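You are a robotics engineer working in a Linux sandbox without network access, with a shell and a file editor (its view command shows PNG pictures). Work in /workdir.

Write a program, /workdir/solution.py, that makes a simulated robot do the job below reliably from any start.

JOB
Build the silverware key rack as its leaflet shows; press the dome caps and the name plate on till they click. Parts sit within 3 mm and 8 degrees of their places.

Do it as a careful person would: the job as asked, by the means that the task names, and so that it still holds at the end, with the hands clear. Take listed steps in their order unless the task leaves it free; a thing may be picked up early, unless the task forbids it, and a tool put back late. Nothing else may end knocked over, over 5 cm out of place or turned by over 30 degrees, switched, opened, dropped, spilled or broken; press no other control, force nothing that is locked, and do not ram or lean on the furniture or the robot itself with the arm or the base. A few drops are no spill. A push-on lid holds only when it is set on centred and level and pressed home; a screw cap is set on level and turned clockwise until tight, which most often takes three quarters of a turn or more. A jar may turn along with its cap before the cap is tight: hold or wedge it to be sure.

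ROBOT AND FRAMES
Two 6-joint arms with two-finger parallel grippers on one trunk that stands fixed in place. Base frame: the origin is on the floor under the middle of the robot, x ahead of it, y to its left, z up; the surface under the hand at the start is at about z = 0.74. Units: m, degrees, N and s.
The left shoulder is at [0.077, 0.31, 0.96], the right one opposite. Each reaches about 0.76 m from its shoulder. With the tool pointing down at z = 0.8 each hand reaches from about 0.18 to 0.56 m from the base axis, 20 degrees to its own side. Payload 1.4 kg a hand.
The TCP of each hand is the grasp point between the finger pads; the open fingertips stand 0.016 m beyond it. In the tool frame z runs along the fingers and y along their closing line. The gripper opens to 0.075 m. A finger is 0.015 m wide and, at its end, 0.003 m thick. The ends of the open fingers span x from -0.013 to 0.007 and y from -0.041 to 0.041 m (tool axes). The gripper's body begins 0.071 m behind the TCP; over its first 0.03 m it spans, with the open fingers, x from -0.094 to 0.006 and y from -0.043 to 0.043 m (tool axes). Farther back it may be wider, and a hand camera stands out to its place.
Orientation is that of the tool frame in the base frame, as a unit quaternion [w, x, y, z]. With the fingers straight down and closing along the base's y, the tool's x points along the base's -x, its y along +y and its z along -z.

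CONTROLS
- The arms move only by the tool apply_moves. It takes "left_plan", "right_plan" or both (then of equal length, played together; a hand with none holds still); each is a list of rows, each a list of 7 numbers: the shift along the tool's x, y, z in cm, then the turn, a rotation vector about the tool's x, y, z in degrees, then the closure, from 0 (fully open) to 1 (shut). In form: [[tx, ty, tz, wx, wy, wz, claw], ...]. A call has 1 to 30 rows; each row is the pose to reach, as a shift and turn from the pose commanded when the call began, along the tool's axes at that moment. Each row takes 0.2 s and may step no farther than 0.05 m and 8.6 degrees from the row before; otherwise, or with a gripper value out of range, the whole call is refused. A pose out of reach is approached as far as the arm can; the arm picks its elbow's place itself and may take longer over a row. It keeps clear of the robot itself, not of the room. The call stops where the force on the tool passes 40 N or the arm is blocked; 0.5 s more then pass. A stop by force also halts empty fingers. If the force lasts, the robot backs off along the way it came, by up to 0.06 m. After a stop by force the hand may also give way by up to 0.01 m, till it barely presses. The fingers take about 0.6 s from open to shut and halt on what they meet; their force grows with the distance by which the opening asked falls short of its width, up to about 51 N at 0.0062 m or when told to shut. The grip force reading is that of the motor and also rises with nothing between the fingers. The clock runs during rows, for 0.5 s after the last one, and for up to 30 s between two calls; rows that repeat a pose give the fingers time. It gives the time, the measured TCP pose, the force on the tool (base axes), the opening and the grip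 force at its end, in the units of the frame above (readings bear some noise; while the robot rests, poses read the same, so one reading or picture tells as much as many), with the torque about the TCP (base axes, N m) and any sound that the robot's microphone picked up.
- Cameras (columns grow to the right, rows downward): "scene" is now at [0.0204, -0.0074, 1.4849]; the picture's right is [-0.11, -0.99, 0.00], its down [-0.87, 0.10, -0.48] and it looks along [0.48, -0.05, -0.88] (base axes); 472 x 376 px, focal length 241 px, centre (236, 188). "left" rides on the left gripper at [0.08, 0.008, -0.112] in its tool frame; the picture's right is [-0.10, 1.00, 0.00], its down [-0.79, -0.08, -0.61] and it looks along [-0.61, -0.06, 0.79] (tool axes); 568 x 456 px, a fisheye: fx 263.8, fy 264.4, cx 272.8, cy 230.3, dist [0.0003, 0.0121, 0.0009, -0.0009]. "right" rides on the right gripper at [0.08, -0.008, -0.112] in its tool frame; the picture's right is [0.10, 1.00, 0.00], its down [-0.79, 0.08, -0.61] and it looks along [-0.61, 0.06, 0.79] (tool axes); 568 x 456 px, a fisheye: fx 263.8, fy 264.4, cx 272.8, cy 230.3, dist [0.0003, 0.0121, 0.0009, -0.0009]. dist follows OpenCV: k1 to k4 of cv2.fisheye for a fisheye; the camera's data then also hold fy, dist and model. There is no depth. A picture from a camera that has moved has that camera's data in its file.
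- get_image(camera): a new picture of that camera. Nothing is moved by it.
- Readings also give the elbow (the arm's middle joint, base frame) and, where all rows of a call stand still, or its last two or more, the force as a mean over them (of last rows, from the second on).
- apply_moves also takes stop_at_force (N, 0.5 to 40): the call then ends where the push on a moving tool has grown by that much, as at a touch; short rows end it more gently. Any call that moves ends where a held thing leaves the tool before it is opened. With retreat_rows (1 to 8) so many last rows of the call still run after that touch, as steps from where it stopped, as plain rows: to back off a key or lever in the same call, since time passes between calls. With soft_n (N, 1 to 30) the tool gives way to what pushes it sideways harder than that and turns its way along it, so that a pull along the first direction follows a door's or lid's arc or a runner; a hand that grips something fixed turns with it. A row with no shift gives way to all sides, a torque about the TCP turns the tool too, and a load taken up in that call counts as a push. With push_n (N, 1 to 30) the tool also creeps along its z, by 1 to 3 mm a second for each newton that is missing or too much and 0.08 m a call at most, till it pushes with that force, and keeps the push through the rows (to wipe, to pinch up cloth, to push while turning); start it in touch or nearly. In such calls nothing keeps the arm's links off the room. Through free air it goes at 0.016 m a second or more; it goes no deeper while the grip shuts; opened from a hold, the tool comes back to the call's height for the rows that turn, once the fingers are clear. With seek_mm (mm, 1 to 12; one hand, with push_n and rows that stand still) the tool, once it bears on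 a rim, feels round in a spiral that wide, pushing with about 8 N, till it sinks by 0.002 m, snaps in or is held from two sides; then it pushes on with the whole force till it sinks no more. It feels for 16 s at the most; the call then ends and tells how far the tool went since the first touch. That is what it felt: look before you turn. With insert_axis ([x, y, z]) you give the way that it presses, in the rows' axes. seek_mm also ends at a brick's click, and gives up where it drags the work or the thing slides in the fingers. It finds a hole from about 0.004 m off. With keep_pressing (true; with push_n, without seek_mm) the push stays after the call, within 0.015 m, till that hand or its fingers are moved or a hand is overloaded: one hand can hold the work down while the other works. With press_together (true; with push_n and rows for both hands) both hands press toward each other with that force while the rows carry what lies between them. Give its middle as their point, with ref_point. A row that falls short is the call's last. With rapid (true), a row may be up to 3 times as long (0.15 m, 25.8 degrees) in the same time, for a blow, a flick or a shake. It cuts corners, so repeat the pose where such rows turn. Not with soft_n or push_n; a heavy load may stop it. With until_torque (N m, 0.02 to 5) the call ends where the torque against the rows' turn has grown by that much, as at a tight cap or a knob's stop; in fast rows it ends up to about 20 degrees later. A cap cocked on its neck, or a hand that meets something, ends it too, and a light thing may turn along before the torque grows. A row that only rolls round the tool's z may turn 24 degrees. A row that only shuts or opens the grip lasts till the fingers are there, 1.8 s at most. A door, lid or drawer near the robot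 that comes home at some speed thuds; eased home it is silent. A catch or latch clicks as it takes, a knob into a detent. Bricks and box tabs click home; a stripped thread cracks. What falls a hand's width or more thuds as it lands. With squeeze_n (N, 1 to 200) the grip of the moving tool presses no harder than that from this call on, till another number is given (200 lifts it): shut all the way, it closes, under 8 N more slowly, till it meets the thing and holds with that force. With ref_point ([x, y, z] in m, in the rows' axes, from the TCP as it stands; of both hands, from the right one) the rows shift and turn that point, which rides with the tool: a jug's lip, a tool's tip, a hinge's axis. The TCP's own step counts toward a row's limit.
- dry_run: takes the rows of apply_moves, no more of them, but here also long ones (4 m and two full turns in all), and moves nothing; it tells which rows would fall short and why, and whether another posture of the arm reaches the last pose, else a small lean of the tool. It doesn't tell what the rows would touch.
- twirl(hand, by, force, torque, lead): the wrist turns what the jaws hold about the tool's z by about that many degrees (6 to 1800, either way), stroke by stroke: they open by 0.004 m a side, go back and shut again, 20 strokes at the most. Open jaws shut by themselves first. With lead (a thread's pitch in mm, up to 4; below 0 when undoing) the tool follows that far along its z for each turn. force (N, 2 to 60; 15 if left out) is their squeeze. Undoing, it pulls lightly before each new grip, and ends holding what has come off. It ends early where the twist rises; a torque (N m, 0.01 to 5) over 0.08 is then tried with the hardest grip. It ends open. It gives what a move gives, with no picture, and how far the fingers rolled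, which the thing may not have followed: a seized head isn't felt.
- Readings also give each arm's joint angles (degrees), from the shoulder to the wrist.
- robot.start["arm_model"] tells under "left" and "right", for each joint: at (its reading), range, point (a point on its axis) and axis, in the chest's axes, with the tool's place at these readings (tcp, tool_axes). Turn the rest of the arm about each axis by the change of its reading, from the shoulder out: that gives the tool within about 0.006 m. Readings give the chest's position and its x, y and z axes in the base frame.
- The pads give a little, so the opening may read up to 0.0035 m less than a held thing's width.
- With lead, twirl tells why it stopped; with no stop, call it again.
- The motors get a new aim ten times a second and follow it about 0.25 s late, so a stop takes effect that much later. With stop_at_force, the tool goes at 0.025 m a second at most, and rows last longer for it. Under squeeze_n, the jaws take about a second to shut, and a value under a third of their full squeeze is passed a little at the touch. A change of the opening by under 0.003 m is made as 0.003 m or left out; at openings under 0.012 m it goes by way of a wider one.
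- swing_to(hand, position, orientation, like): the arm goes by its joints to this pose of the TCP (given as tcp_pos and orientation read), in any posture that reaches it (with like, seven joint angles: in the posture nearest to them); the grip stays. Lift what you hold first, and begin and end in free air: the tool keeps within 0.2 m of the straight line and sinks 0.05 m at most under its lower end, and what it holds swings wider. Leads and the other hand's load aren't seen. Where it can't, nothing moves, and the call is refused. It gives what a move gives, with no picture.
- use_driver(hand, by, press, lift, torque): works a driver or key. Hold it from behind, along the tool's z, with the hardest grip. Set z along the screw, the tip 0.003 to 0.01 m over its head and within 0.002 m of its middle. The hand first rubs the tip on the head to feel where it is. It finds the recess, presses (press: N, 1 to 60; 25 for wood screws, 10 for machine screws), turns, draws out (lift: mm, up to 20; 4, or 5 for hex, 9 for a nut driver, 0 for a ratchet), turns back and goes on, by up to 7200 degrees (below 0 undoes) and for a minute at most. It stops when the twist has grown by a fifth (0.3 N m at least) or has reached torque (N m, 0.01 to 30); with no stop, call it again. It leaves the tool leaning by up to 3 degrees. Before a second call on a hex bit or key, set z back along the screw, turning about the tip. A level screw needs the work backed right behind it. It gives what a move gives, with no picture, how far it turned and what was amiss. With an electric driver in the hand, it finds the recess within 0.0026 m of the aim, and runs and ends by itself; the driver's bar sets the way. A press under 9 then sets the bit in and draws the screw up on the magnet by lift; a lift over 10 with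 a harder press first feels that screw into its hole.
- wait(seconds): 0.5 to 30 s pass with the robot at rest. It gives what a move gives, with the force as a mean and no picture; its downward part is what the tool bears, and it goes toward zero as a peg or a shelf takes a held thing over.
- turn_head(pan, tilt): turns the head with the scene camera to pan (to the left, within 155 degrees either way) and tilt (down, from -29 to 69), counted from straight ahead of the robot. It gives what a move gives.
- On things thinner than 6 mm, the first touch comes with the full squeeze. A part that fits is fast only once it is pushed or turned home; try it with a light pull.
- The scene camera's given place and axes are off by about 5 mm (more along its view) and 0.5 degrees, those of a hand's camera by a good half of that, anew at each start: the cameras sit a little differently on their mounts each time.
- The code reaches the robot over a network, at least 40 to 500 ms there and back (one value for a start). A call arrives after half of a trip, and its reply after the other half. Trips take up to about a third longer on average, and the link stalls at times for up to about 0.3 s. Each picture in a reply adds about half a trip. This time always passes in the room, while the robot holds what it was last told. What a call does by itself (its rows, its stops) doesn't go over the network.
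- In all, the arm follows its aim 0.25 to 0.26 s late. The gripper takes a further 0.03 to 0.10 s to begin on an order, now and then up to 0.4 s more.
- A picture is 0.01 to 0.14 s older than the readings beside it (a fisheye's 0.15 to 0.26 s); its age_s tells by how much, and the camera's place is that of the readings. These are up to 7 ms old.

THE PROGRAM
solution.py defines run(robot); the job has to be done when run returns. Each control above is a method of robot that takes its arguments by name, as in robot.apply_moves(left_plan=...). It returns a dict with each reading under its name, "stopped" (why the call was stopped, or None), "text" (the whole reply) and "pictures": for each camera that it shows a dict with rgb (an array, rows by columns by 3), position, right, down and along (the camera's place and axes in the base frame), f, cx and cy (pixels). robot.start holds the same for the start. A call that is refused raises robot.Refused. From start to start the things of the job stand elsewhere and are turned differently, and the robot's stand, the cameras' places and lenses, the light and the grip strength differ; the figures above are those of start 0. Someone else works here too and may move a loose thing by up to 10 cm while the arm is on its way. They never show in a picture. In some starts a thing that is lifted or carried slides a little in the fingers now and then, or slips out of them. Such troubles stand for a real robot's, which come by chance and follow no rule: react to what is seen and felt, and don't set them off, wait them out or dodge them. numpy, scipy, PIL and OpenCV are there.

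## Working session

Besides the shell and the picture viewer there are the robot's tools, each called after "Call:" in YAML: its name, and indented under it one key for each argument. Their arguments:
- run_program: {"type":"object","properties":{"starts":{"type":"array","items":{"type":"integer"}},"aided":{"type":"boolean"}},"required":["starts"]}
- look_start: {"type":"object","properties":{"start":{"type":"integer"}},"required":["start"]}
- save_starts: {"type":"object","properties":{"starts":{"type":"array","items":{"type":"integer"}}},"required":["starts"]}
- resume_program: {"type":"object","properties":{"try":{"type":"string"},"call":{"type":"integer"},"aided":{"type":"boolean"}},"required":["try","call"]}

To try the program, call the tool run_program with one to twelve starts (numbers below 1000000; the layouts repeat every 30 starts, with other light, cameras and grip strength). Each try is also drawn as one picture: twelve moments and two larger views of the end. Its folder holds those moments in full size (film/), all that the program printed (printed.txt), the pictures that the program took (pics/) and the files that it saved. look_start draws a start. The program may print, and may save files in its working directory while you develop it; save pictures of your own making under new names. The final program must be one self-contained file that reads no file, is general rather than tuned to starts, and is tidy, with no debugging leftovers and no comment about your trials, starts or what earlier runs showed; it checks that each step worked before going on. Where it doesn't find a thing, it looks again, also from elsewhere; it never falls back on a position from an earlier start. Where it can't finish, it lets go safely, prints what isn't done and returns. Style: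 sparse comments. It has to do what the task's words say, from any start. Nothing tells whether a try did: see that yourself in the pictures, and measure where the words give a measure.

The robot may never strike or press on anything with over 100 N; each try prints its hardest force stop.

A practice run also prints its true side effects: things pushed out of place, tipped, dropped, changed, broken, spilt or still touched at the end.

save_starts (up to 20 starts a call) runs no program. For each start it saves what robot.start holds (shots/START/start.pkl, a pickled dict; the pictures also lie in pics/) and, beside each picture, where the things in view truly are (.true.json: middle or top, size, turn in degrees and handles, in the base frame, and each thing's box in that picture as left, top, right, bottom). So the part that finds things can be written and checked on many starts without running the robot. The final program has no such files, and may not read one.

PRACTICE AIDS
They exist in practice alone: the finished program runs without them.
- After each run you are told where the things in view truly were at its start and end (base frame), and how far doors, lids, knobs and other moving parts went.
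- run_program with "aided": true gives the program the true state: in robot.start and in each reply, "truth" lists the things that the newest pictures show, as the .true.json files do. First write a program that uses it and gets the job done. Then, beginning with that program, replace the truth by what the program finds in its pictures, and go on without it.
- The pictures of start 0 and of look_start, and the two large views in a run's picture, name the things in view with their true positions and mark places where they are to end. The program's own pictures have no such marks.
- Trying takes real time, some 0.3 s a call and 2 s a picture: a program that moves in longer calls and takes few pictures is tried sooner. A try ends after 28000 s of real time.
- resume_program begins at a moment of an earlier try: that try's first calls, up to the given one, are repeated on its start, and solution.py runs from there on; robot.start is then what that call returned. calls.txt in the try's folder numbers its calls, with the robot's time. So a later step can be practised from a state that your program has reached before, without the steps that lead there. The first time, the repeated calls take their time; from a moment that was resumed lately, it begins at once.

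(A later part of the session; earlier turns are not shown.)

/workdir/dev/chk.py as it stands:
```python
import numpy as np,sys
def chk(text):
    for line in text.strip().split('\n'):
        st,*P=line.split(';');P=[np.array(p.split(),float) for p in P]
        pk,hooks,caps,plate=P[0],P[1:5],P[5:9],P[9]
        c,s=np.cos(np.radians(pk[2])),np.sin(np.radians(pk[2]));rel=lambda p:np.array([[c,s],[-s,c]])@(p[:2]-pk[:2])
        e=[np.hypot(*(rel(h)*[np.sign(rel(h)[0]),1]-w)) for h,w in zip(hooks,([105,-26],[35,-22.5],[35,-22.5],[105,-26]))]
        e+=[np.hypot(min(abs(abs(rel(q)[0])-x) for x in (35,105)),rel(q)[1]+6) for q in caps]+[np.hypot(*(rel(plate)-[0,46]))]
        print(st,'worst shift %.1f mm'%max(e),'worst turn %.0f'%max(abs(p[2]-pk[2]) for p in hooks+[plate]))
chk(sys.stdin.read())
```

Call:
run_program:
  starts: [304,305,308,311,312,316,317,318,320,321,322,323]
  aided: false

```text
start 304: the program ran to its end; ended at 1232 s after 539 calls; force stops 0; side effects: none; picture: runs/039_start304/film.png
truly, at the start (base frame, m): key rack plank middle [0.465, -0.063, 0.749], turned -93.0 degrees; spoon hook middle [0.535, 0.223, 0.769], turned -81.0 degrees; fork hook middle [0.453, 0.376, 0.768], turned 73.0 degrees; fork hook middle [0.529, 0.282, 0.769], turned -81.0 degrees; spoon hook middle [0.545, 0.164, 0.769], turned -81.0 degrees; dome cap middle [0.546, -0.463, 0.747], turned 107.0 degrees; dome cap middle [0.548, -0.254, 0.755], turned 94.0 degrees; dome cap middle [0.589, -0.244, 0.747], turned -153.0 degrees; dome cap middle [0.417, -0.432, 0.747], turned -58.0 degrees; name plate middle [0.545, -0.35, 0.762], turned -90.0 degrees; trim board middle [0.51, -0.35, 0.75], turned -90.0 degrees; hook board middle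 [0.534, 0.253, 0.744], turned -81.0 degrees
truly, at the end (base frame, m): key rack plank middle [0.288, 0.02, 0.749], turned 96.0 degrees; spoon hook middle [0.302, 0.127, 0.772], turned 96.0 degrees; fork hook middle [0.314, -0.013, 0.772], turned 96.0 degrees; fork hook middle [0.306, 0.057, 0.772], turned 96.0 degrees; spoon hook middle [0.326, -0.082, 0.772], turned 96.0 degrees; dome cap middle [0.298, -0.015, 0.76], turned 82.0 degrees; dome cap middle [0.283, 0.125, 0.76], turned -58.0 degrees; dome cap middle [0.29, 0.055, 0.76], turned 45.0 degrees; dome cap middle [0.305, -0.084, 0.76], turned 28.0 degrees; name plate middle [0.242, 0.015, 0.753], turned 96.0 degrees; trim board middle [0.51, -0.35, 0.75], turned -90.0 degrees; hook board middle [0.534, 0.253, 0.744], turned -81.0 degrees

start 305: the program ran to its end; ended at 1518 s after 728 calls; force stops 0; side effects: none; picture: runs/039_start305/film.png
truly, at the start (base frame, m): key rack plank middle [0.522, 0.042, 0.749], turned -7.0 degrees; spoon hook middle [0.564, 0.277, 0.769], turned -85.0 degrees; fork hook middle [0.557, 0.397, 0.769], turned -85.0 degrees; fork hook middle [0.562, 0.337, 0.769], turned -85.0 degrees; spoon hook middle [0.57, 0.217, 0.769], turned -85.0 degrees; dome cap middle [0.595, -0.189, 0.747], turned -70.0 degrees; dome cap middle [0.539, -0.338, 0.755], turned -42.0 degrees; dome cap middle [0.485, -0.367, 0.747], turned -143.0 degrees; dome cap middle [0.552, -0.425, 0.747], turned -1.0 degrees; name plate middle [0.595, -0.3, 0.762], turned -90.0 degrees; trim board middle [0.56, -0.3, 0.75], turned -90.0 degrees; hook board middle [0.565, 0.307, 0.744], turned -85.0 degrees
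truly, at the end (base frame, m): key rack plank middle [0.297, 0.024, 0.749], turned 87.0 degrees; spoon hook middle [0.317, -0.083, 0.772], turned 87.0 degrees; fork hook middle [0.318, -0.012, 0.772], turned 86.0 degrees; fork hook middle [0.321, 0.058, 0.772], turned 87.0 degrees; spoon hook middle [0.327, 0.127, 0.772], turned 86.0 degrees; dome cap middle [0.301, -0.011, 0.76], turned 74.0 degrees; dome cap middle [0.309, 0.129, 0.76], turned 109.0 degrees; dome cap middle [0.305, 0.059, 0.76], turned -155.0 degrees; dome cap middle [0.297, -0.081, 0.76], turned 36.0 degrees; name plate middle [0.251, 0.027, 0.753], turned 87.0 degrees; trim board middle [0.561, -0.3, 0.75], turned -90.0 degrees; hook board middle [0.565, 0.307, 0.744], turned -85.0 degrees
cap: the cap is not home
cap: the cap has moved

start 308: the program ran to its end; ended at 1249 s after 558 calls; force stops 0; side effects: none; picture: runs/039_start308/film.png
truly, at the start (base frame, m): key rack plank middle [0.478, 0.098, 0.749], turned -12.0 degrees; spoon hook middle [0.513, 0.353, 0.769], turned -85.0 degrees; fork hook middle [0.505, 0.472, 0.769], turned -85.0 degrees; fork hook middle [0.531, 0.527, 0.764], turned 102.0 degrees; spoon hook middle [0.519, 0.293, 0.769], turned -85.0 degrees; dome cap middle [0.528, -0.075, 0.747], turned 45.0 degrees; dome cap middle [0.481, -0.251, 0.755], turned -108.0 degrees; dome cap middle [0.509, -0.312, 0.747], turned 106.0 degrees; dome cap middle [0.435, -0.109, 0.751], turned -35.0 degrees; name plate middle [0.545, -0.2, 0.762], turned -90.0 degrees; hook board middle [0.514, 0.383, 0.744], turned -85.0 degrees; trim board middle [0.51, -0.2, 0.75], turned -90.0 degrees
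truly, at the end (base frame, m): key rack plank middle [0.306, 0.029, 0.749], turned 85.0 degrees; spoon hook middle [0.341, 0.132, 0.772], turned 85.0 degrees; fork hook middle [0.326, -0.007, 0.772], turned 85.0 degrees; fork hook middle [0.332, 0.062, 0.772], turned 85.0 degrees; spoon hook middle [0.323, -0.078, 0.772], turned 85.0 degrees; dome cap middle [0.304, -0.076, 0.76], turned 21.0 degrees; dome cap middle [0.321, 0.133, 0.76], turned 53.0 degrees; dome cap middle [0.315, 0.063, 0.76], turned -9.0 degrees; dome cap middle [0.31, -0.007, 0.76], turned 11.0 degrees; name plate middle [0.261, 0.033, 0.753], turned 85.0 degrees; hook board middle [0.514, 0.383, 0.744], turned -85.0 degrees; trim board middle [0.51, -0.2, 0.75], turned -90.0 degrees
fork: stopped in row 5 (left hand): the held thing left the tool; the commanded pose is now the measured one
spoon: stopped in row 5 (left hand): the held thing left the tool; the commanded pose is now the measured one

start 311: the program ran to its end; ended at 1152 s after 550 calls; force stops 0; side effects: none; picture: runs/039_start311/film.png
truly, at the start (base frame, m): key rack plank middle [0.5, -0.125, 0.749], turned -180.0 degrees; spoon hook middle [0.509, 0.177, 0.769], turned -95.0 degrees; fork hook middle [0.597, 0.188, 0.764], turned 4.0 degrees; fork hook middle [0.517, 0.236, 0.769], turned -95.0 degrees; spoon hook middle [0.503, 0.117, 0.769], turned -95.0 degrees; dome cap middle [0.416, -0.432, 0.747], turned 170.0 degrees; dome cap middle [0.585, -0.395, 0.751], turned -47.0 degrees; dome cap middle [0.433, -0.387, 0.747], turned -104.0 degrees; dome cap middle [0.46, -0.255, 0.755], turned 92.0 degrees; name plate middle [0.545, -0.35, 0.762], turned -90.0 degrees; hook board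 middle [0.515, 0.206, 0.744], turned -95.0 degrees; trim board middle [0.51, -0.35, 0.75], turned -90.0 degrees
truly, at the end (base frame, m): key rack plank middle [0.309, 0.012, 0.749], turned 93.0 degrees; spoon hook middle [0.33, 0.119, 0.772], turned 93.0 degrees; fork hook middle [0.334, -0.022, 0.772], turned 92.0 degrees; fork hook middle [0.33, 0.048, 0.772], turned 93.0 degrees; spoon hook middle [0.341, -0.091, 0.772], turned 93.0 degrees; dome cap middle [0.32, -0.093, 0.76], turned -19.0 degrees; dome cap middle [0.317, -0.023, 0.76], turned 66.0 degrees; dome cap middle [0.31, 0.117, 0.76], turned -156.0 degrees; dome cap middle [0.314, 0.047, 0.76], turned 72.0 degrees; name plate middle [0.263, 0.01, 0.753], turned 93.0 degrees; trim board middle [0.51, -0.35, 0.75], turned -90.0 degrees; hook board middle [0.515, 0.206, 0.744], turned -95.0 degrees

start 312: the program ran to its end; ended at 1105 s after 536 calls; force stops 0; side effects: none; picture: runs/039_start312/film.png
truly, at the start (base frame, m): key rack plank middle [0.482, 0.034, 0.749], turned -11.0 degrees; spoon hook middle [0.516, 0.285, 0.769], turned -86.0 degrees; fork hook middle [0.511, 0.405, 0.769], turned -86.0 degrees; fork hook middle [0.515, 0.345, 0.769], turned -86.0 degrees; spoon hook middle [0.52, 0.225, 0.769], turned -86.0 degrees; dome cap middle [0.529, -0.166, 0.755], turned 163.0 degrees; dome cap middle [0.42, -0.175, 0.747], turned -79.0 degrees; dome cap middle [0.489, -0.158, 0.755], turned 125.0 degrees; dome cap middle [0.493, -0.207, 0.755], turned 55.0 degrees; name plate middle [0.545, -0.25, 0.762], turned -90.0 degrees; trim board middle [0.51, -0.25, 0.75], turned -90.0 degrees; hook board middle [0.517, 0.315, 0.744], turned -86.0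 degrees
truly, at the end (base frame, m): key rack plank middle [0.308, 0.023, 0.749], turned 88.0 degrees; spoon hook middle [0.338, 0.126, 0.772], turned 88.0 degrees; fork hook middle [0.33, -0.013, 0.772], turned 87.0 degrees; fork hook middle [0.332, 0.057, 0.772], turned 88.0 degrees; spoon hook middle [0.329, -0.083, 0.772], turned 88.0 degrees; dome cap middle [0.313, -0.013, 0.76], turned -68.0 degrees; dome cap middle [0.31, -0.083, 0.76], turned 108.0 degrees; dome cap middle [0.316, 0.057, 0.76], turned 75.0 degrees; dome cap middle [0.318, 0.127, 0.76], turned -7.0 degrees; name plate middle [0.262, 0.024, 0.753], turned 88.0 degrees; trim board middle [0.51, -0.25, 0.75], turned -90.0 degrees; hook board middle [0.517, 0.315, 0.744], turned -86.0 degrees

start 316: the program ran to its end; ended at 1206 s after 543 calls; force stops 0; side effects: none; picture: runs/039_start316/film.png
truly, at the start (base frame, m): key rack plank middle [0.567, -0.064, 0.749], turned -85.0 degrees; spoon hook middle [0.523, 0.247, 0.769], turned -105.0 degrees; fork hook middle [0.558, 0.362, 0.769], turned -105.0 degrees; fork hook middle [0.542, 0.305, 0.769], turned -105.0 degrees; spoon hook middle [0.507, 0.19, 0.769], turned -105.0 degrees; dome cap middle [0.463, -0.462, 0.747], turned -45.0 degrees; dome cap middle [0.397, -0.345, 0.747], turned 43.0 degrees; dome cap middle [0.51, -0.239, 0.747], turned 90.0 degrees; dome cap middle [0.501, -0.419, 0.755], turned 98.0 degrees; name plate middle [0.545, -0.35, 0.762], turned -90.0 degrees; trim board middle [0.51, -0.35, 0.75], turned -90.0 degrees; hook board middle [0.534, 0.275, 0.744], turned -105.0 degrees
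truly, at the end (base frame, m): key rack plank middle [0.29, 0.019, 0.749], turned 87.0 degrees; spoon hook middle [0.322, 0.122, 0.772], turned 87.0 degrees; fork hook middle [0.311, -0.018, 0.772], turned 87.0 degrees; fork hook middle [0.315, 0.052, 0.772], turned 88.0 degrees; spoon hook middle [0.31, -0.088, 0.772], turned 87.0 degrees; dome cap middle [0.298, 0.053, 0.76], turned 29.0 degrees; dome cap middle [0.295, -0.017, 0.76], turned 101.0 degrees; dome cap middle [0.291, -0.087, 0.76], turned -103.0 degrees; dome cap middle [0.302, 0.123, 0.76], turned 65.0 degrees; name plate middle [0.244, 0.021, 0.753], turned 87.0 degrees; trim board middle [0.51, -0.35, 0.75], turned -90.0 degrees; hook board middle [0.534, 0.275, 0.744], turned -105.0 degrees

start 317: the program ran to its end; ended at 1186 s after 520 calls; force stops 0; side effects: none; picture: runs/039_start317/film.png
truly, at the start (base frame, m): key rack plank middle [0.496, -0.011, 0.749], turned 163.0 degrees; spoon hook middle [0.53, 0.328, 0.769], turned -89.0 degrees; fork hook middle [0.531, 0.448, 0.769], turned -89.0 degrees; fork hook middle [0.532, 0.388, 0.769], turned -89.0 degrees; spoon hook middle [0.531, 0.268, 0.769], turned -89.0 degrees; dome cap middle [0.557, -0.151, 0.755], turned -110.0 degrees; dome cap middle [0.589, -0.363, 0.747], turned 88.0 degrees; dome cap middle [0.463, -0.305, 0.755], turned 171.0 degrees; dome cap middle [0.498, -0.349, 0.755], turned 20.0 degrees; name plate middle [0.545, -0.25, 0.762], turned -90.0 degrees; hook board middle [0.533, 0.358, 0.744], turned -89.0 degrees; trim board middle [0.51, -0.25, 0.75], turned -90.0 degrees
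truly, at the end (base frame, m): key rack plank middle [0.3, 0.018, 0.749], turned 95.0 degrees; spoon hook middle [0.317, 0.125, 0.772], turned 94.0 degrees; fork hook middle [0.325, -0.014, 0.772], turned 95.0 degrees; fork hook middle [0.319, 0.056, 0.772], turned 95.0 degrees; spoon hook middle [0.335, -0.084, 0.772], turned 95.0 degrees; dome cap middle [0.309, -0.016, 0.76], turned 164.0 degrees; dome cap middle [0.303, 0.054, 0.76], turned -29.0 degrees; dome cap middle [0.315, -0.086, 0.76], turned -130.0 degrees; dome cap middle [0.297, 0.123, 0.76], turned -3.0 degrees; name plate middle [0.254, 0.014, 0.753], turned 95.0 degrees; trim board middle [0.51, -0.25, 0.75], turned -90.0 degrees; hook board middle [0.533, 0.358, 0.744], turned -89.0 degrees

start 318: the program ran to its end; ended at 1175 s after 522 calls; force stops 0; side effects: none; picture: runs/039_start318/film.png
truly, at the start (base frame, m): key rack plank middle [0.496, 0.016, 0.749], turned 136.0 degrees; spoon hook middle [0.517, 0.283, 0.769], turned -89.0 degrees; fork hook middle [0.448, 0.435, 0.769], turned -105.0 degrees; fork hook middle [0.663, 0.472, 0.761], turned 5.0 degrees; spoon hook middle [0.518, 0.223, 0.769], turned -89.0 degrees; dome cap middle [0.501, -0.276, 0.755], turned -163.0 degrees; dome cap middle [0.585, -0.164, 0.751], turned 178.0 degrees; dome cap middle [0.433, -0.353, 0.747], turned 71.0 degrees; dome cap middle [0.586, -0.317, 0.747], turned -11.0 degrees; name plate middle [0.545, -0.25, 0.762], turned -90.0 degrees; hook board middle [0.52, 0.313, 0.744], turned -89.0 degrees; trim board middle [0.51, -0.25, 0.75], turned -90.0 degrees
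truly, at the end (base frame, m): key rack plank middle [0.311, 0.019, 0.749], turned 93.0 degrees; spoon hook middle [0.331, 0.125, 0.772], turned 93.0 degrees; fork hook middle [0.336, -0.015, 0.772], turned 93.0 degrees; fork hook middle [0.331, 0.056, 0.772], turned 93.0 degrees; spoon hook middle [0.343, -0.084, 0.772], turned 93.0 degrees; dome cap middle [0.311, 0.124, 0.76], turned 141.0 degrees; dome cap middle [0.323, -0.086, 0.76], turned -179.0 degrees; dome cap middle [0.315, 0.054, 0.76], turned 58.0 degrees; dome cap middle [0.319, -0.016, 0.76], turned 39.0 degrees; name plate middle [0.265, 0.016, 0.753], turned 93.0 degrees; trim board middle [0.509, -0.25, 0.75], turned -90.0 degrees; hook board middle [0.52, 0.313, 0.744], turned -89.0 degrees
fork: the fork has moved

start 320: the program ran to its end; ended at 1098 s after 555 calls; force stops 0; side effects: none; picture: runs/039_start320/film.png
truly, at the start (base frame, m): key rack plank middle [0.475, 0.076, 0.749], turned -88.0 degrees; spoon hook middle [0.514, 0.396, 0.769], turned -90.0 degrees; fork hook middle [0.517, 0.516, 0.769], turned -90.0 degrees; fork hook middle [0.517, 0.456, 0.769], turned -90.0 degrees; spoon hook middle [0.514, 0.336, 0.769], turned -90.0 degrees; dome cap middle [0.458, -0.189, 0.755], turned 151.0 degrees; dome cap middle [0.588, -0.171, 0.747], turned -175.0 degrees; dome cap middle [0.508, -0.198, 0.755], turned 145.0 degrees; dome cap middle [0.511, -0.11, 0.755], turned -163.0 degrees; name plate middle [0.545, -0.2, 0.762], turned -90.0 degrees; hook board middle [0.517, 0.426, 0.744], turned -90.0 degrees; trim board middle [0.51, -0.2, 0.75], turned -90.0 degrees; key rack leaflet middle [0.76, 0.127, 0.873], turned -101.0 degrees
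truly, at the end (base frame, m): key rack plank middle [0.297, 0.018, 0.749], turned 93.0 degrees; spoon hook middle [0.318, 0.124, 0.772], turned 93.0 degrees; fork hook middle [0.322, -0.017, 0.772], turned 92.0 degrees; fork hook middle [0.317, 0.053, 0.772], turned 92.0 degrees; spoon hook middle [0.328, -0.087, 0.772], turned 93.0 degrees; dome cap middle [0.298, 0.123, 0.76], turned 80.0 degrees; dome cap middle [0.308, -0.087, 0.76], turned -101.0 degrees; dome cap middle [0.302, 0.053, 0.76], turned -108.0 degrees; dome cap middle [0.305, -0.017, 0.76], turned 166.0 degrees; name plate middle [0.251, 0.016, 0.753], turned 93.0 degrees; hook board middle [0.517, 0.426, 0.744], turned -90.0 degrees; trim board middle [0.51, -0.2, 0.75], turned -90.0 degrees
plate: stopped in row 4 (right hand): the held thing left the tool; the commanded pose is now the measured one
plate: the plank has moved

start 321: the program ran to its end; ended at 1135 s after 511 calls; force stops 0; side effects: none; picture: runs/039_start321/film.png
truly, at the start (base frame, m): key rack plank middle [0.502, -0.013, 0.749], turned 9.0 degrees; spoon hook middle [0.51, 0.214, 0.769], turned -94.0 degrees; fork hook middle [0.521, 0.333, 0.769], turned -94.0 degrees; fork hook middle [0.517, 0.273, 0.769], turned -94.0 degrees; spoon hook middle [0.505, 0.154, 0.769], turned -94.0 degrees; dome cap middle [0.461, -0.172, 0.747], turned 50.0 degrees; dome cap middle [0.457, -0.331, 0.755], turned -23.0 degrees; dome cap middle [0.433, -0.294, 0.747], turned -145.0 degrees; dome cap middle [0.494, -0.283, 0.755], turned -66.0 degrees; name plate middle [0.545, -0.3, 0.762], turned -90.0 degrees; trim board middle [0.51, -0.3, 0.75], turned -90.0 degrees; hook board middle [0.515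, 0.243, 0.744], turned -94.0 degrees
truly, at the end (base frame, m): key rack plank middle [0.303, 0.016, 0.749], turned 87.0 degrees; spoon hook middle [0.323, -0.091, 0.772], turned 87.0 degrees; fork hook middle [0.324, -0.021, 0.772], turned 87.0 degrees; fork hook middle [0.327, 0.05, 0.772], turned 87.0 degrees; spoon hook middle [0.335, 0.119, 0.772], turned 87.0 degrees; dome cap middle [0.303, -0.089, 0.76], turned 124.0 degrees; dome cap middle [0.315, 0.12, 0.76], turned -56.0 degrees; dome cap middle [0.307, -0.019, 0.76], turned -87.0 degrees; dome cap middle [0.311, 0.05, 0.76], turned -97.0 degrees; name plate middle [0.257, 0.019, 0.753], turned 87.0 degrees; trim board middle [0.51, -0.3, 0.75], turned -90.0 degrees; hook board middle [0.515, 0.244, 0.744], turned -94.0 degrees

start 322: the program ran to its end; ended at 1254 s after 544 calls; force stops 0; side effects: none; picture: runs/039_start322/film.png
truly, at the start (base frame, m): key rack plank middle [0.463, 0.15, 0.749], turned -26.0 degrees; spoon hook middle [0.542, 0.437, 0.769], turned -74.0 degrees; fork hook middle [0.513, 0.57, 0.769], turned 83.0 degrees; fork hook middle [0.529, 0.496, 0.769], turned -74.0 degrees; spoon hook middle [0.558, 0.38, 0.769], turned -74.0 degrees; dome cap middle [0.461, -0.099, 0.755], turned 35.0 degrees; dome cap middle [0.52, -0.042, 0.755], turned 73.0 degrees; dome cap middle [0.442, -0.18, 0.755], turned -20.0 degrees; dome cap middle [0.438, -0.255, 0.747], turned -8.0 degrees; name plate middle [0.539, -0.129, 0.762], turned -91.0 degrees; trim board middle [0.504, -0.128, 0.75], turned -91.0 degrees; hook board middle [0.538, 0.467, 0.744], turned -74.0 degrees
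truly, at the end (base frame, m): key rack plank middle [0.31, 0.024, 0.749], turned 85.0 degrees; spoon hook middle [0.346, 0.126, 0.772], turned 85.0 degrees; fork hook middle [0.33, -0.012, 0.772], turned 85.0 degrees; fork hook middle [0.336, 0.056, 0.772], turned 85.0 degrees; spoon hook middle [0.327, -0.083, 0.772], turned 85.0 degrees; dome cap middle [0.325, 0.128, 0.76], turned -44.0 degrees; dome cap middle [0.313, -0.012, 0.76], turned -155.0 degrees; dome cap middle [0.319, 0.058, 0.76], turned 101.0 degrees; dome cap middle [0.307, -0.081, 0.76], turned -75.0 degrees; name plate middle [0.264, 0.028, 0.753], turned 85.0 degrees; hook board middle [0.538, 0.467, 0.744], turned -74.0 degrees; trim board middle [0.504, -0.128, 0.75], turned -91.0 degrees
fork: stopped in row 4 (left hand): the held thing left the tool; the commanded pose is now the measured one
cap: stopped in row 3 (right hand): the arm was blocked; the commanded pose is now the measured one

start 323: the program ran to its end; ended at 1296 s after 551 calls; force stops 0; side effects: none; picture: runs/039_start323/film.png
truly, at the start (base frame, m): key rack plank middle [0.468, -0.013, 0.749], turned -3.0 degrees; spoon hook middle [0.569, 0.315, 0.769], turned -82.0 degrees; fork hook middle [0.532, 0.481, 0.767], turned -61.0 degrees; fork hook middle [0.564, 0.375, 0.769], turned -82.0 degrees; spoon hook middle [0.578, 0.255, 0.769], turned -82.0 degrees; dome cap middle [0.587, -0.341, 0.747], turned 61.0 degrees; dome cap middle [0.496, -0.196, 0.755], turned 80.0 degrees; dome cap middle [0.518, -0.34, 0.755], turned 28.0 degrees; dome cap middle [0.585, -0.189, 0.751], turned -144.0 degrees; name plate middle [0.545, -0.25, 0.762], turned -90.0 degrees; trim board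 middle [0.51, -0.25, 0.75], turned -90.0 degrees; hook board middle [0.569, 0.345, 0.744], turned -82.0 degrees
truly, at the end (base frame, m): key rack plank middle [0.304, 0.019, 0.749], turned 86.0 degrees; spoon hook middle [0.322, -0.087, 0.772], turned 86.0 degrees; fork hook middle [0.324, -0.018, 0.772], turned 86.0 degrees; fork hook middle [0.328, 0.052, 0.772], turned 86.0 degrees; spoon hook middle [0.337, 0.122, 0.772], turned 86.0 degrees; dome cap middle [0.307, -0.017, 0.76], turned 110.0 degrees; dome cap middle [0.317, 0.123, 0.76], turned 17.0 degrees; dome cap middle [0.312, 0.053, 0.76], turned 1.0 degrees; dome cap middle [0.303, -0.086, 0.76], turned -138.0 degrees; name plate middle [0.258, 0.022, 0.753], turned 86.0 degrees; trim board middle [0.51, -0.249, 0.75], turned -90.0 degrees; hook board middle [0.569, 0.345, 0.744], turned -82.0 degrees
```

```bash
cd /workdir && python3 dev/chk.py <<'E'
304;288 20 96;302 127 96;314 -13 96;306 57 96;326 -82 96;298 -15;283 125;290 55;305 -84;242 15 96
305;297 24 87;317 -83 87;318 -12 86;321 58 87;327 127 86;301 -11;309 129;305 59;297 -81;251 27 87
308;306 29 85;341 132 85;326 -7 85;332 62 85;323 -78 85;304 -76;321 133;315 63;310 -7;261 33 85
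311;309 12 93;330 119 93;334 -22 92;330 48 93;341 -91 93;320 -93;317 -23;310 117;314 47;263 10 93
312;308 23 88;338 126 88;330 -13 87;332 57 88;329 -83 88;313 -13;310 -83;316 57;318 127;262 24 88
316;290 19 87;322 122 87;311 -18 87;315 52 88;310 -88 87;298 53;295 -17;291 -87;302 123;244 21 87
317;300 18 95;317 125 94;325 -14 95;319 56 95;335 -84 95;309 -16;303 54;315 -86;297 123;254 14 95
318;311 19 93;331 125 93;336 -15 93;331 56 93;343 -84 93;311 124;323 -86;315 54;319 -16;265 16 93
320;297 18 93;318 124 93;322 -17 92;317 53 92;328 -87 93;298 123;308 -87;302 53;305 -17;251 16 93
321;303 16 87;323 -91 87;324 -21 87;327 50 87;335 119 87;303 -89;315 120;307 -19;311 50;257 19 87
322;310 24 85;346 126 85;330 -12 85;336 56 85;327 -83 85;325 128;313 -12;319 58;307 -81;264 28 85
323;304 19 86;322 -87 86;324 -18 86;328 52 86;337 122 86;307 -17;317 123;312 53;303 -86;258 22 86
E
for d in runs/038_* runs/039_*; do echo "== $d"; cat $d/printed.txt; done; ls runs/039_start322; md5sum solution.py
```

```text
304 worst shift 1.2 mm worst turn 0
305 worst shift 1.5 mm worst turn 1
308 worst shift 1.2 mm worst turn 0
311 worst shift 0.9 mm worst turn 1
312 worst shift 1.3 mm worst turn 1
316 worst shift 1.1 mm worst turn 1
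317 worst shift 1.2 mm worst turn 1
318 worst shift 1.1 mm worst turn 0
320 worst shift 1.6 mm worst turn 1
321 worst shift 0.9 mm worst turn 0
322 worst shift 1.1 mm worst turn 0
323 worst shift 1.0 mm worst turn 0
== runs/038_start301
plate: the plank has moved
== runs/038_start302
cap: stopped in row 6 (right hand): the force on the tool passed its limit at 40 N (the readings are from after the stop); the commanded pose is now the measured one
== runs/038_start303
plate: the plank has moved
== runs/038_start306
cap: the cap does not go onto its pins
== runs/038_start307
plate: the plank has moved
== runs/038_start309
plate: stopped in row 16 (right hand): the held thing left the tool; the commanded pose is now the measured one
spoon: stopped in row 5 (left hand): the held thing left the tool; the commanded pose is now the measured one
spoon: stopped in row 5 (left hand): the held thing left the tool; the commanded pose is now the measured one
== runs/038_start310
spoon: the plank has moved
spoon: stopped in row 5 (left hand): the held thing left the tool; the commanded pose is now the measured one
spoon: stopped in row 4 (left hand): the held thing left the tool; the commanded pose is now the measured one
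== runs/038_start313
fork: the fork is not home
== runs/038_start314
== runs/038_start315
== runs/038_start319
== runs/038_start327
== runs/039_start304
== runs/039_start305
cap: the cap is not home
cap: the cap has moved
== runs/039_start308
fork: stopped in row 5 (left hand): the held thing left the tool; the commanded pose is now the measured one
spoon: stopped in row 5 (left hand): the held thing left the tool; the commanded pose is now the measured one
== runs/039_start311
== runs/039_start312
== runs/039_start316
== runs/039_start317
== runs/039_start318
fork: the fork has moved
== runs/039_start320
plate: stopped in row 4 (right hand): the held thing left the tool; the commanded pose is now the measured one
plate: the plank has moved
== runs/039_start321
== runs/039_start322
fork: stopped in row 4 (left hand): the held thing left the tool; the commanded pose is now the measured one
cap: stopped in row 3 (right hand): the arm was blocked; the commanded pose is now the measured one
== runs/039_start323
calls.txt
film
film.png
pics
printed.txt
solution.py
a021e617c96dfbd83703a6b815eab7b4  solution.py
```

View /workdir/runs/039_start322/film.png

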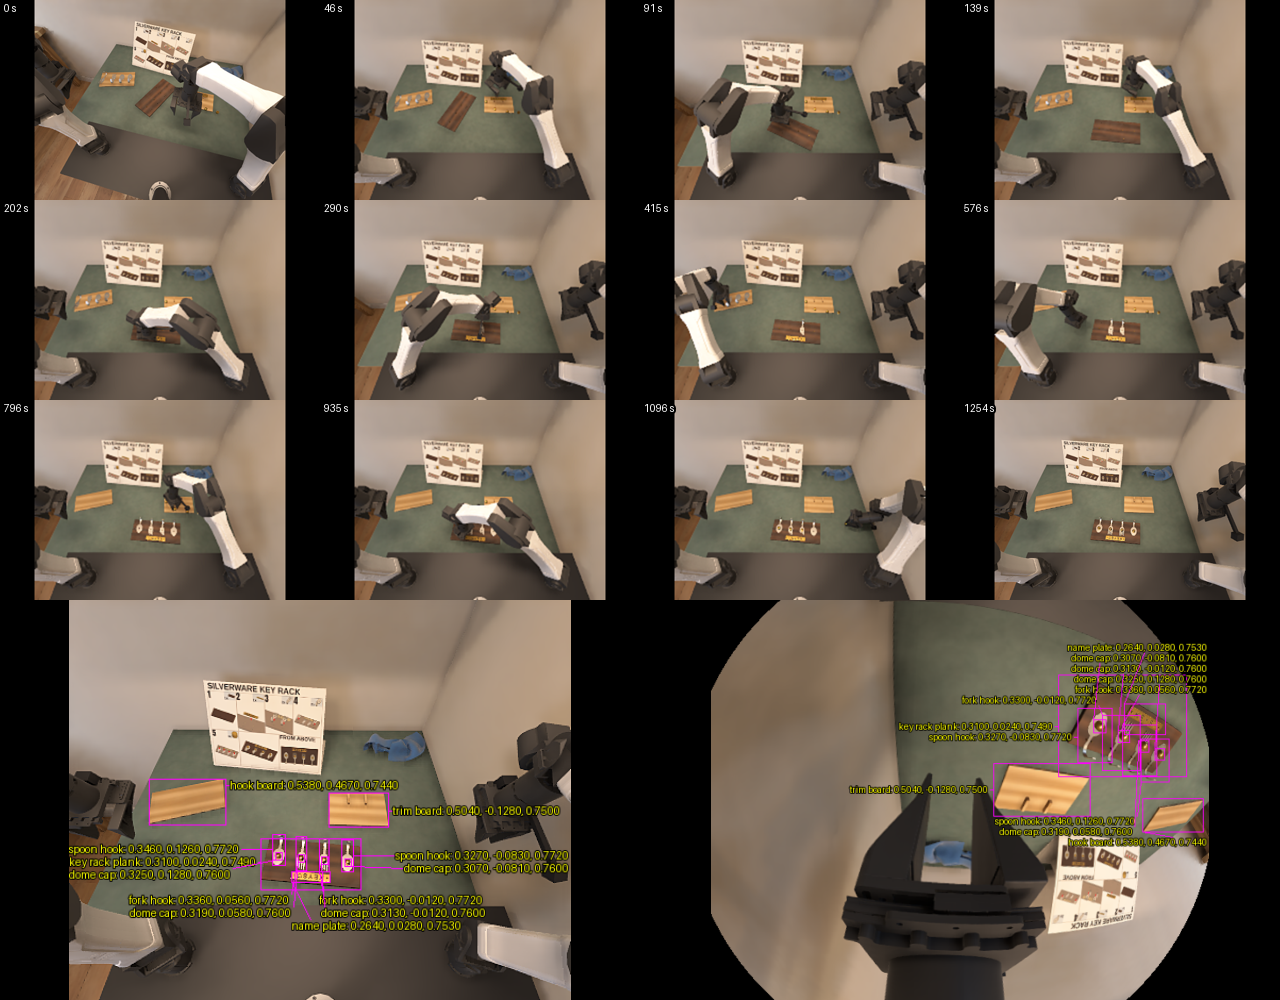

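View /workdir/runs/039_start305/film.png

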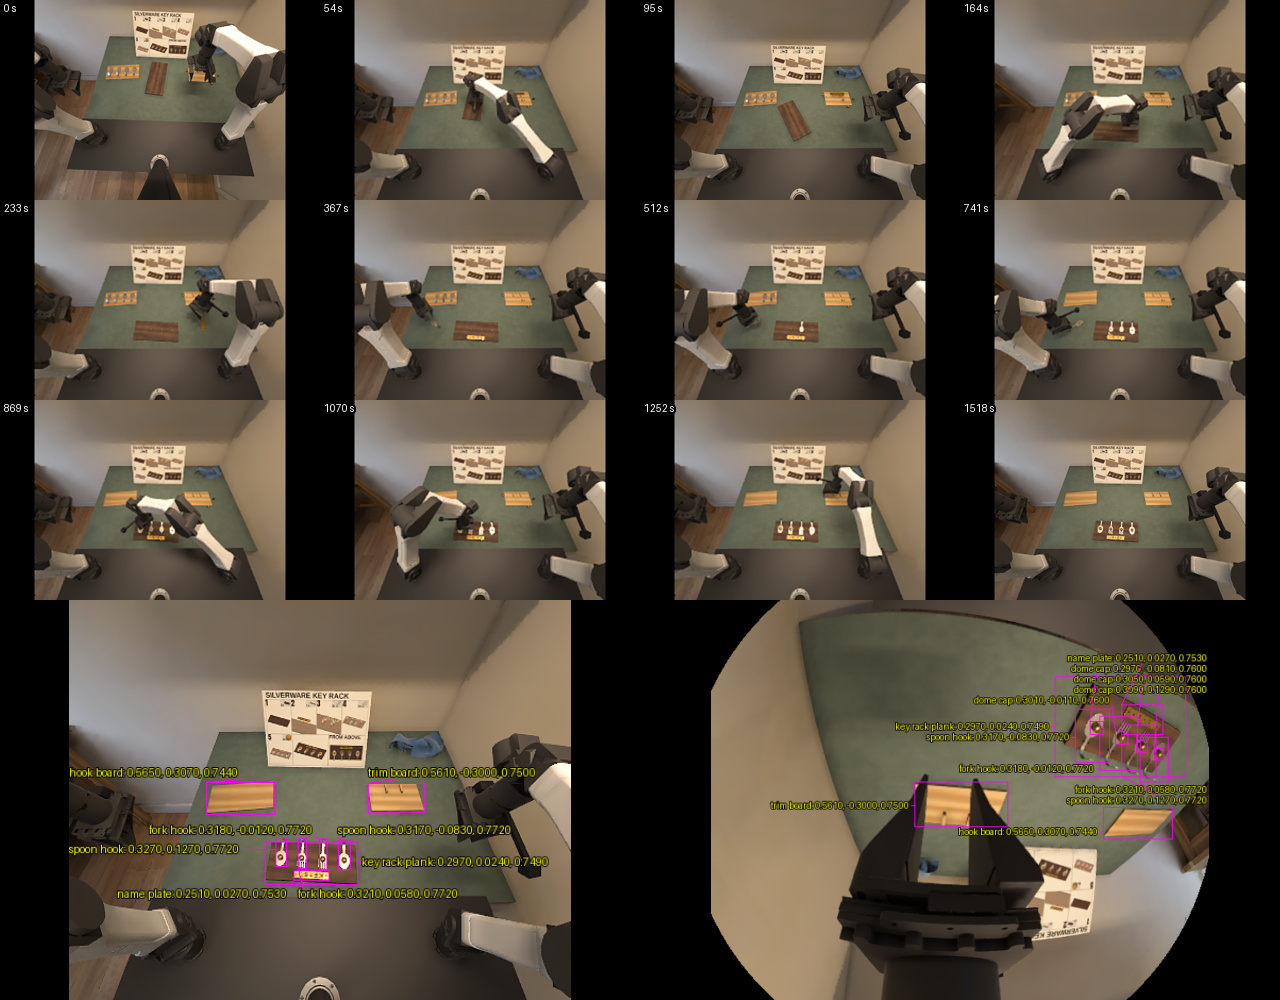

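```bash
cd /workdir && head -5 runs/039_start322/calls.txt | cut -c1-250; for d in runs/038_* runs/039_*; do echo "$d left:$(grep -c 'left the tool' $d/calls.txt) blocked:$(grep -c 'blocked' $d/calls.txt) limit:$(grep -c '40 N' $d/calls.txt) thud:$(grep -ci 'thud' $d/calls.txt) click:$(grep -ci 'click' $d/calls.txt)"; done
```

```text
1 2.1 s apply_moves
2 6.1 s apply_moves
3 7.5 s turn_head
4 8.7 s wait
5 8.9 s get_image
runs/038_start301 left:0 blocked:0 limit:0 thud:0 click:0
runs/038_start302 left:0 blocked:0 limit:0 thud:0 click:0
runs/038_start303 left:0 blocked:0 limit:0 thud:0 click:0
runs/038_start306 left:0 blocked:0 limit:0 thud:0 click:0
runs/038_start307 left:0 blocked:0 limit:0 thud:0 click:0
runs/038_start309 left:0 blocked:0 limit:0 thud:0 click:0
runs/038_start310 left:0 blocked:0 limit:0 thud:0 click:0
runs/038_start313 left:0 blocked:0 limit:0 thud:0 click:0
runs/038_start314 left:0 blocked:0 limit:0 thud:0 click:0
runs/038_start315 left:0 blocked:0 limit:0 thud:0 click:0
runs/038_start319 left:0 blocked:0 limit:0 thud:0 click:0
runs/038_start327 left:0 blocked:0 limit:0 thud:0 click:0
runs/039_start304 left:0 blocked:0 limit:0 thud:0 click:0
runs/039_start305 left:0 blocked:0 limit:0 thud:0 click:0
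runs/039_start308 left:0 blocked:0 limit:0 thud:0 click:0
runs/039_start311 left:0 blocked:0 limit:0 thud:0 click:0
runs/039_start312 left:0 blocked:0 limit:0 thud:0 click:0
runs/039_start316 left:0 blocked:0 limit:0 thud:0 click:0
runs/039_start317 left:0 blocked:0 limit:0 thud:0 click:0
runs/039_start318 left:0 blocked:0 limit:0 thud:0 click:0
runs/039_start320 left:0 blocked:0 limit:0 thud:0 click:0
runs/039_start321 left:0 blocked:0 limit:0 thud:0 click:0
runs/039_start322 left:0 blocked:0 limit:0 thud:0 click:0
runs/039_start323 left:0 blocked:0 limit:0 thud:0 click:0
```

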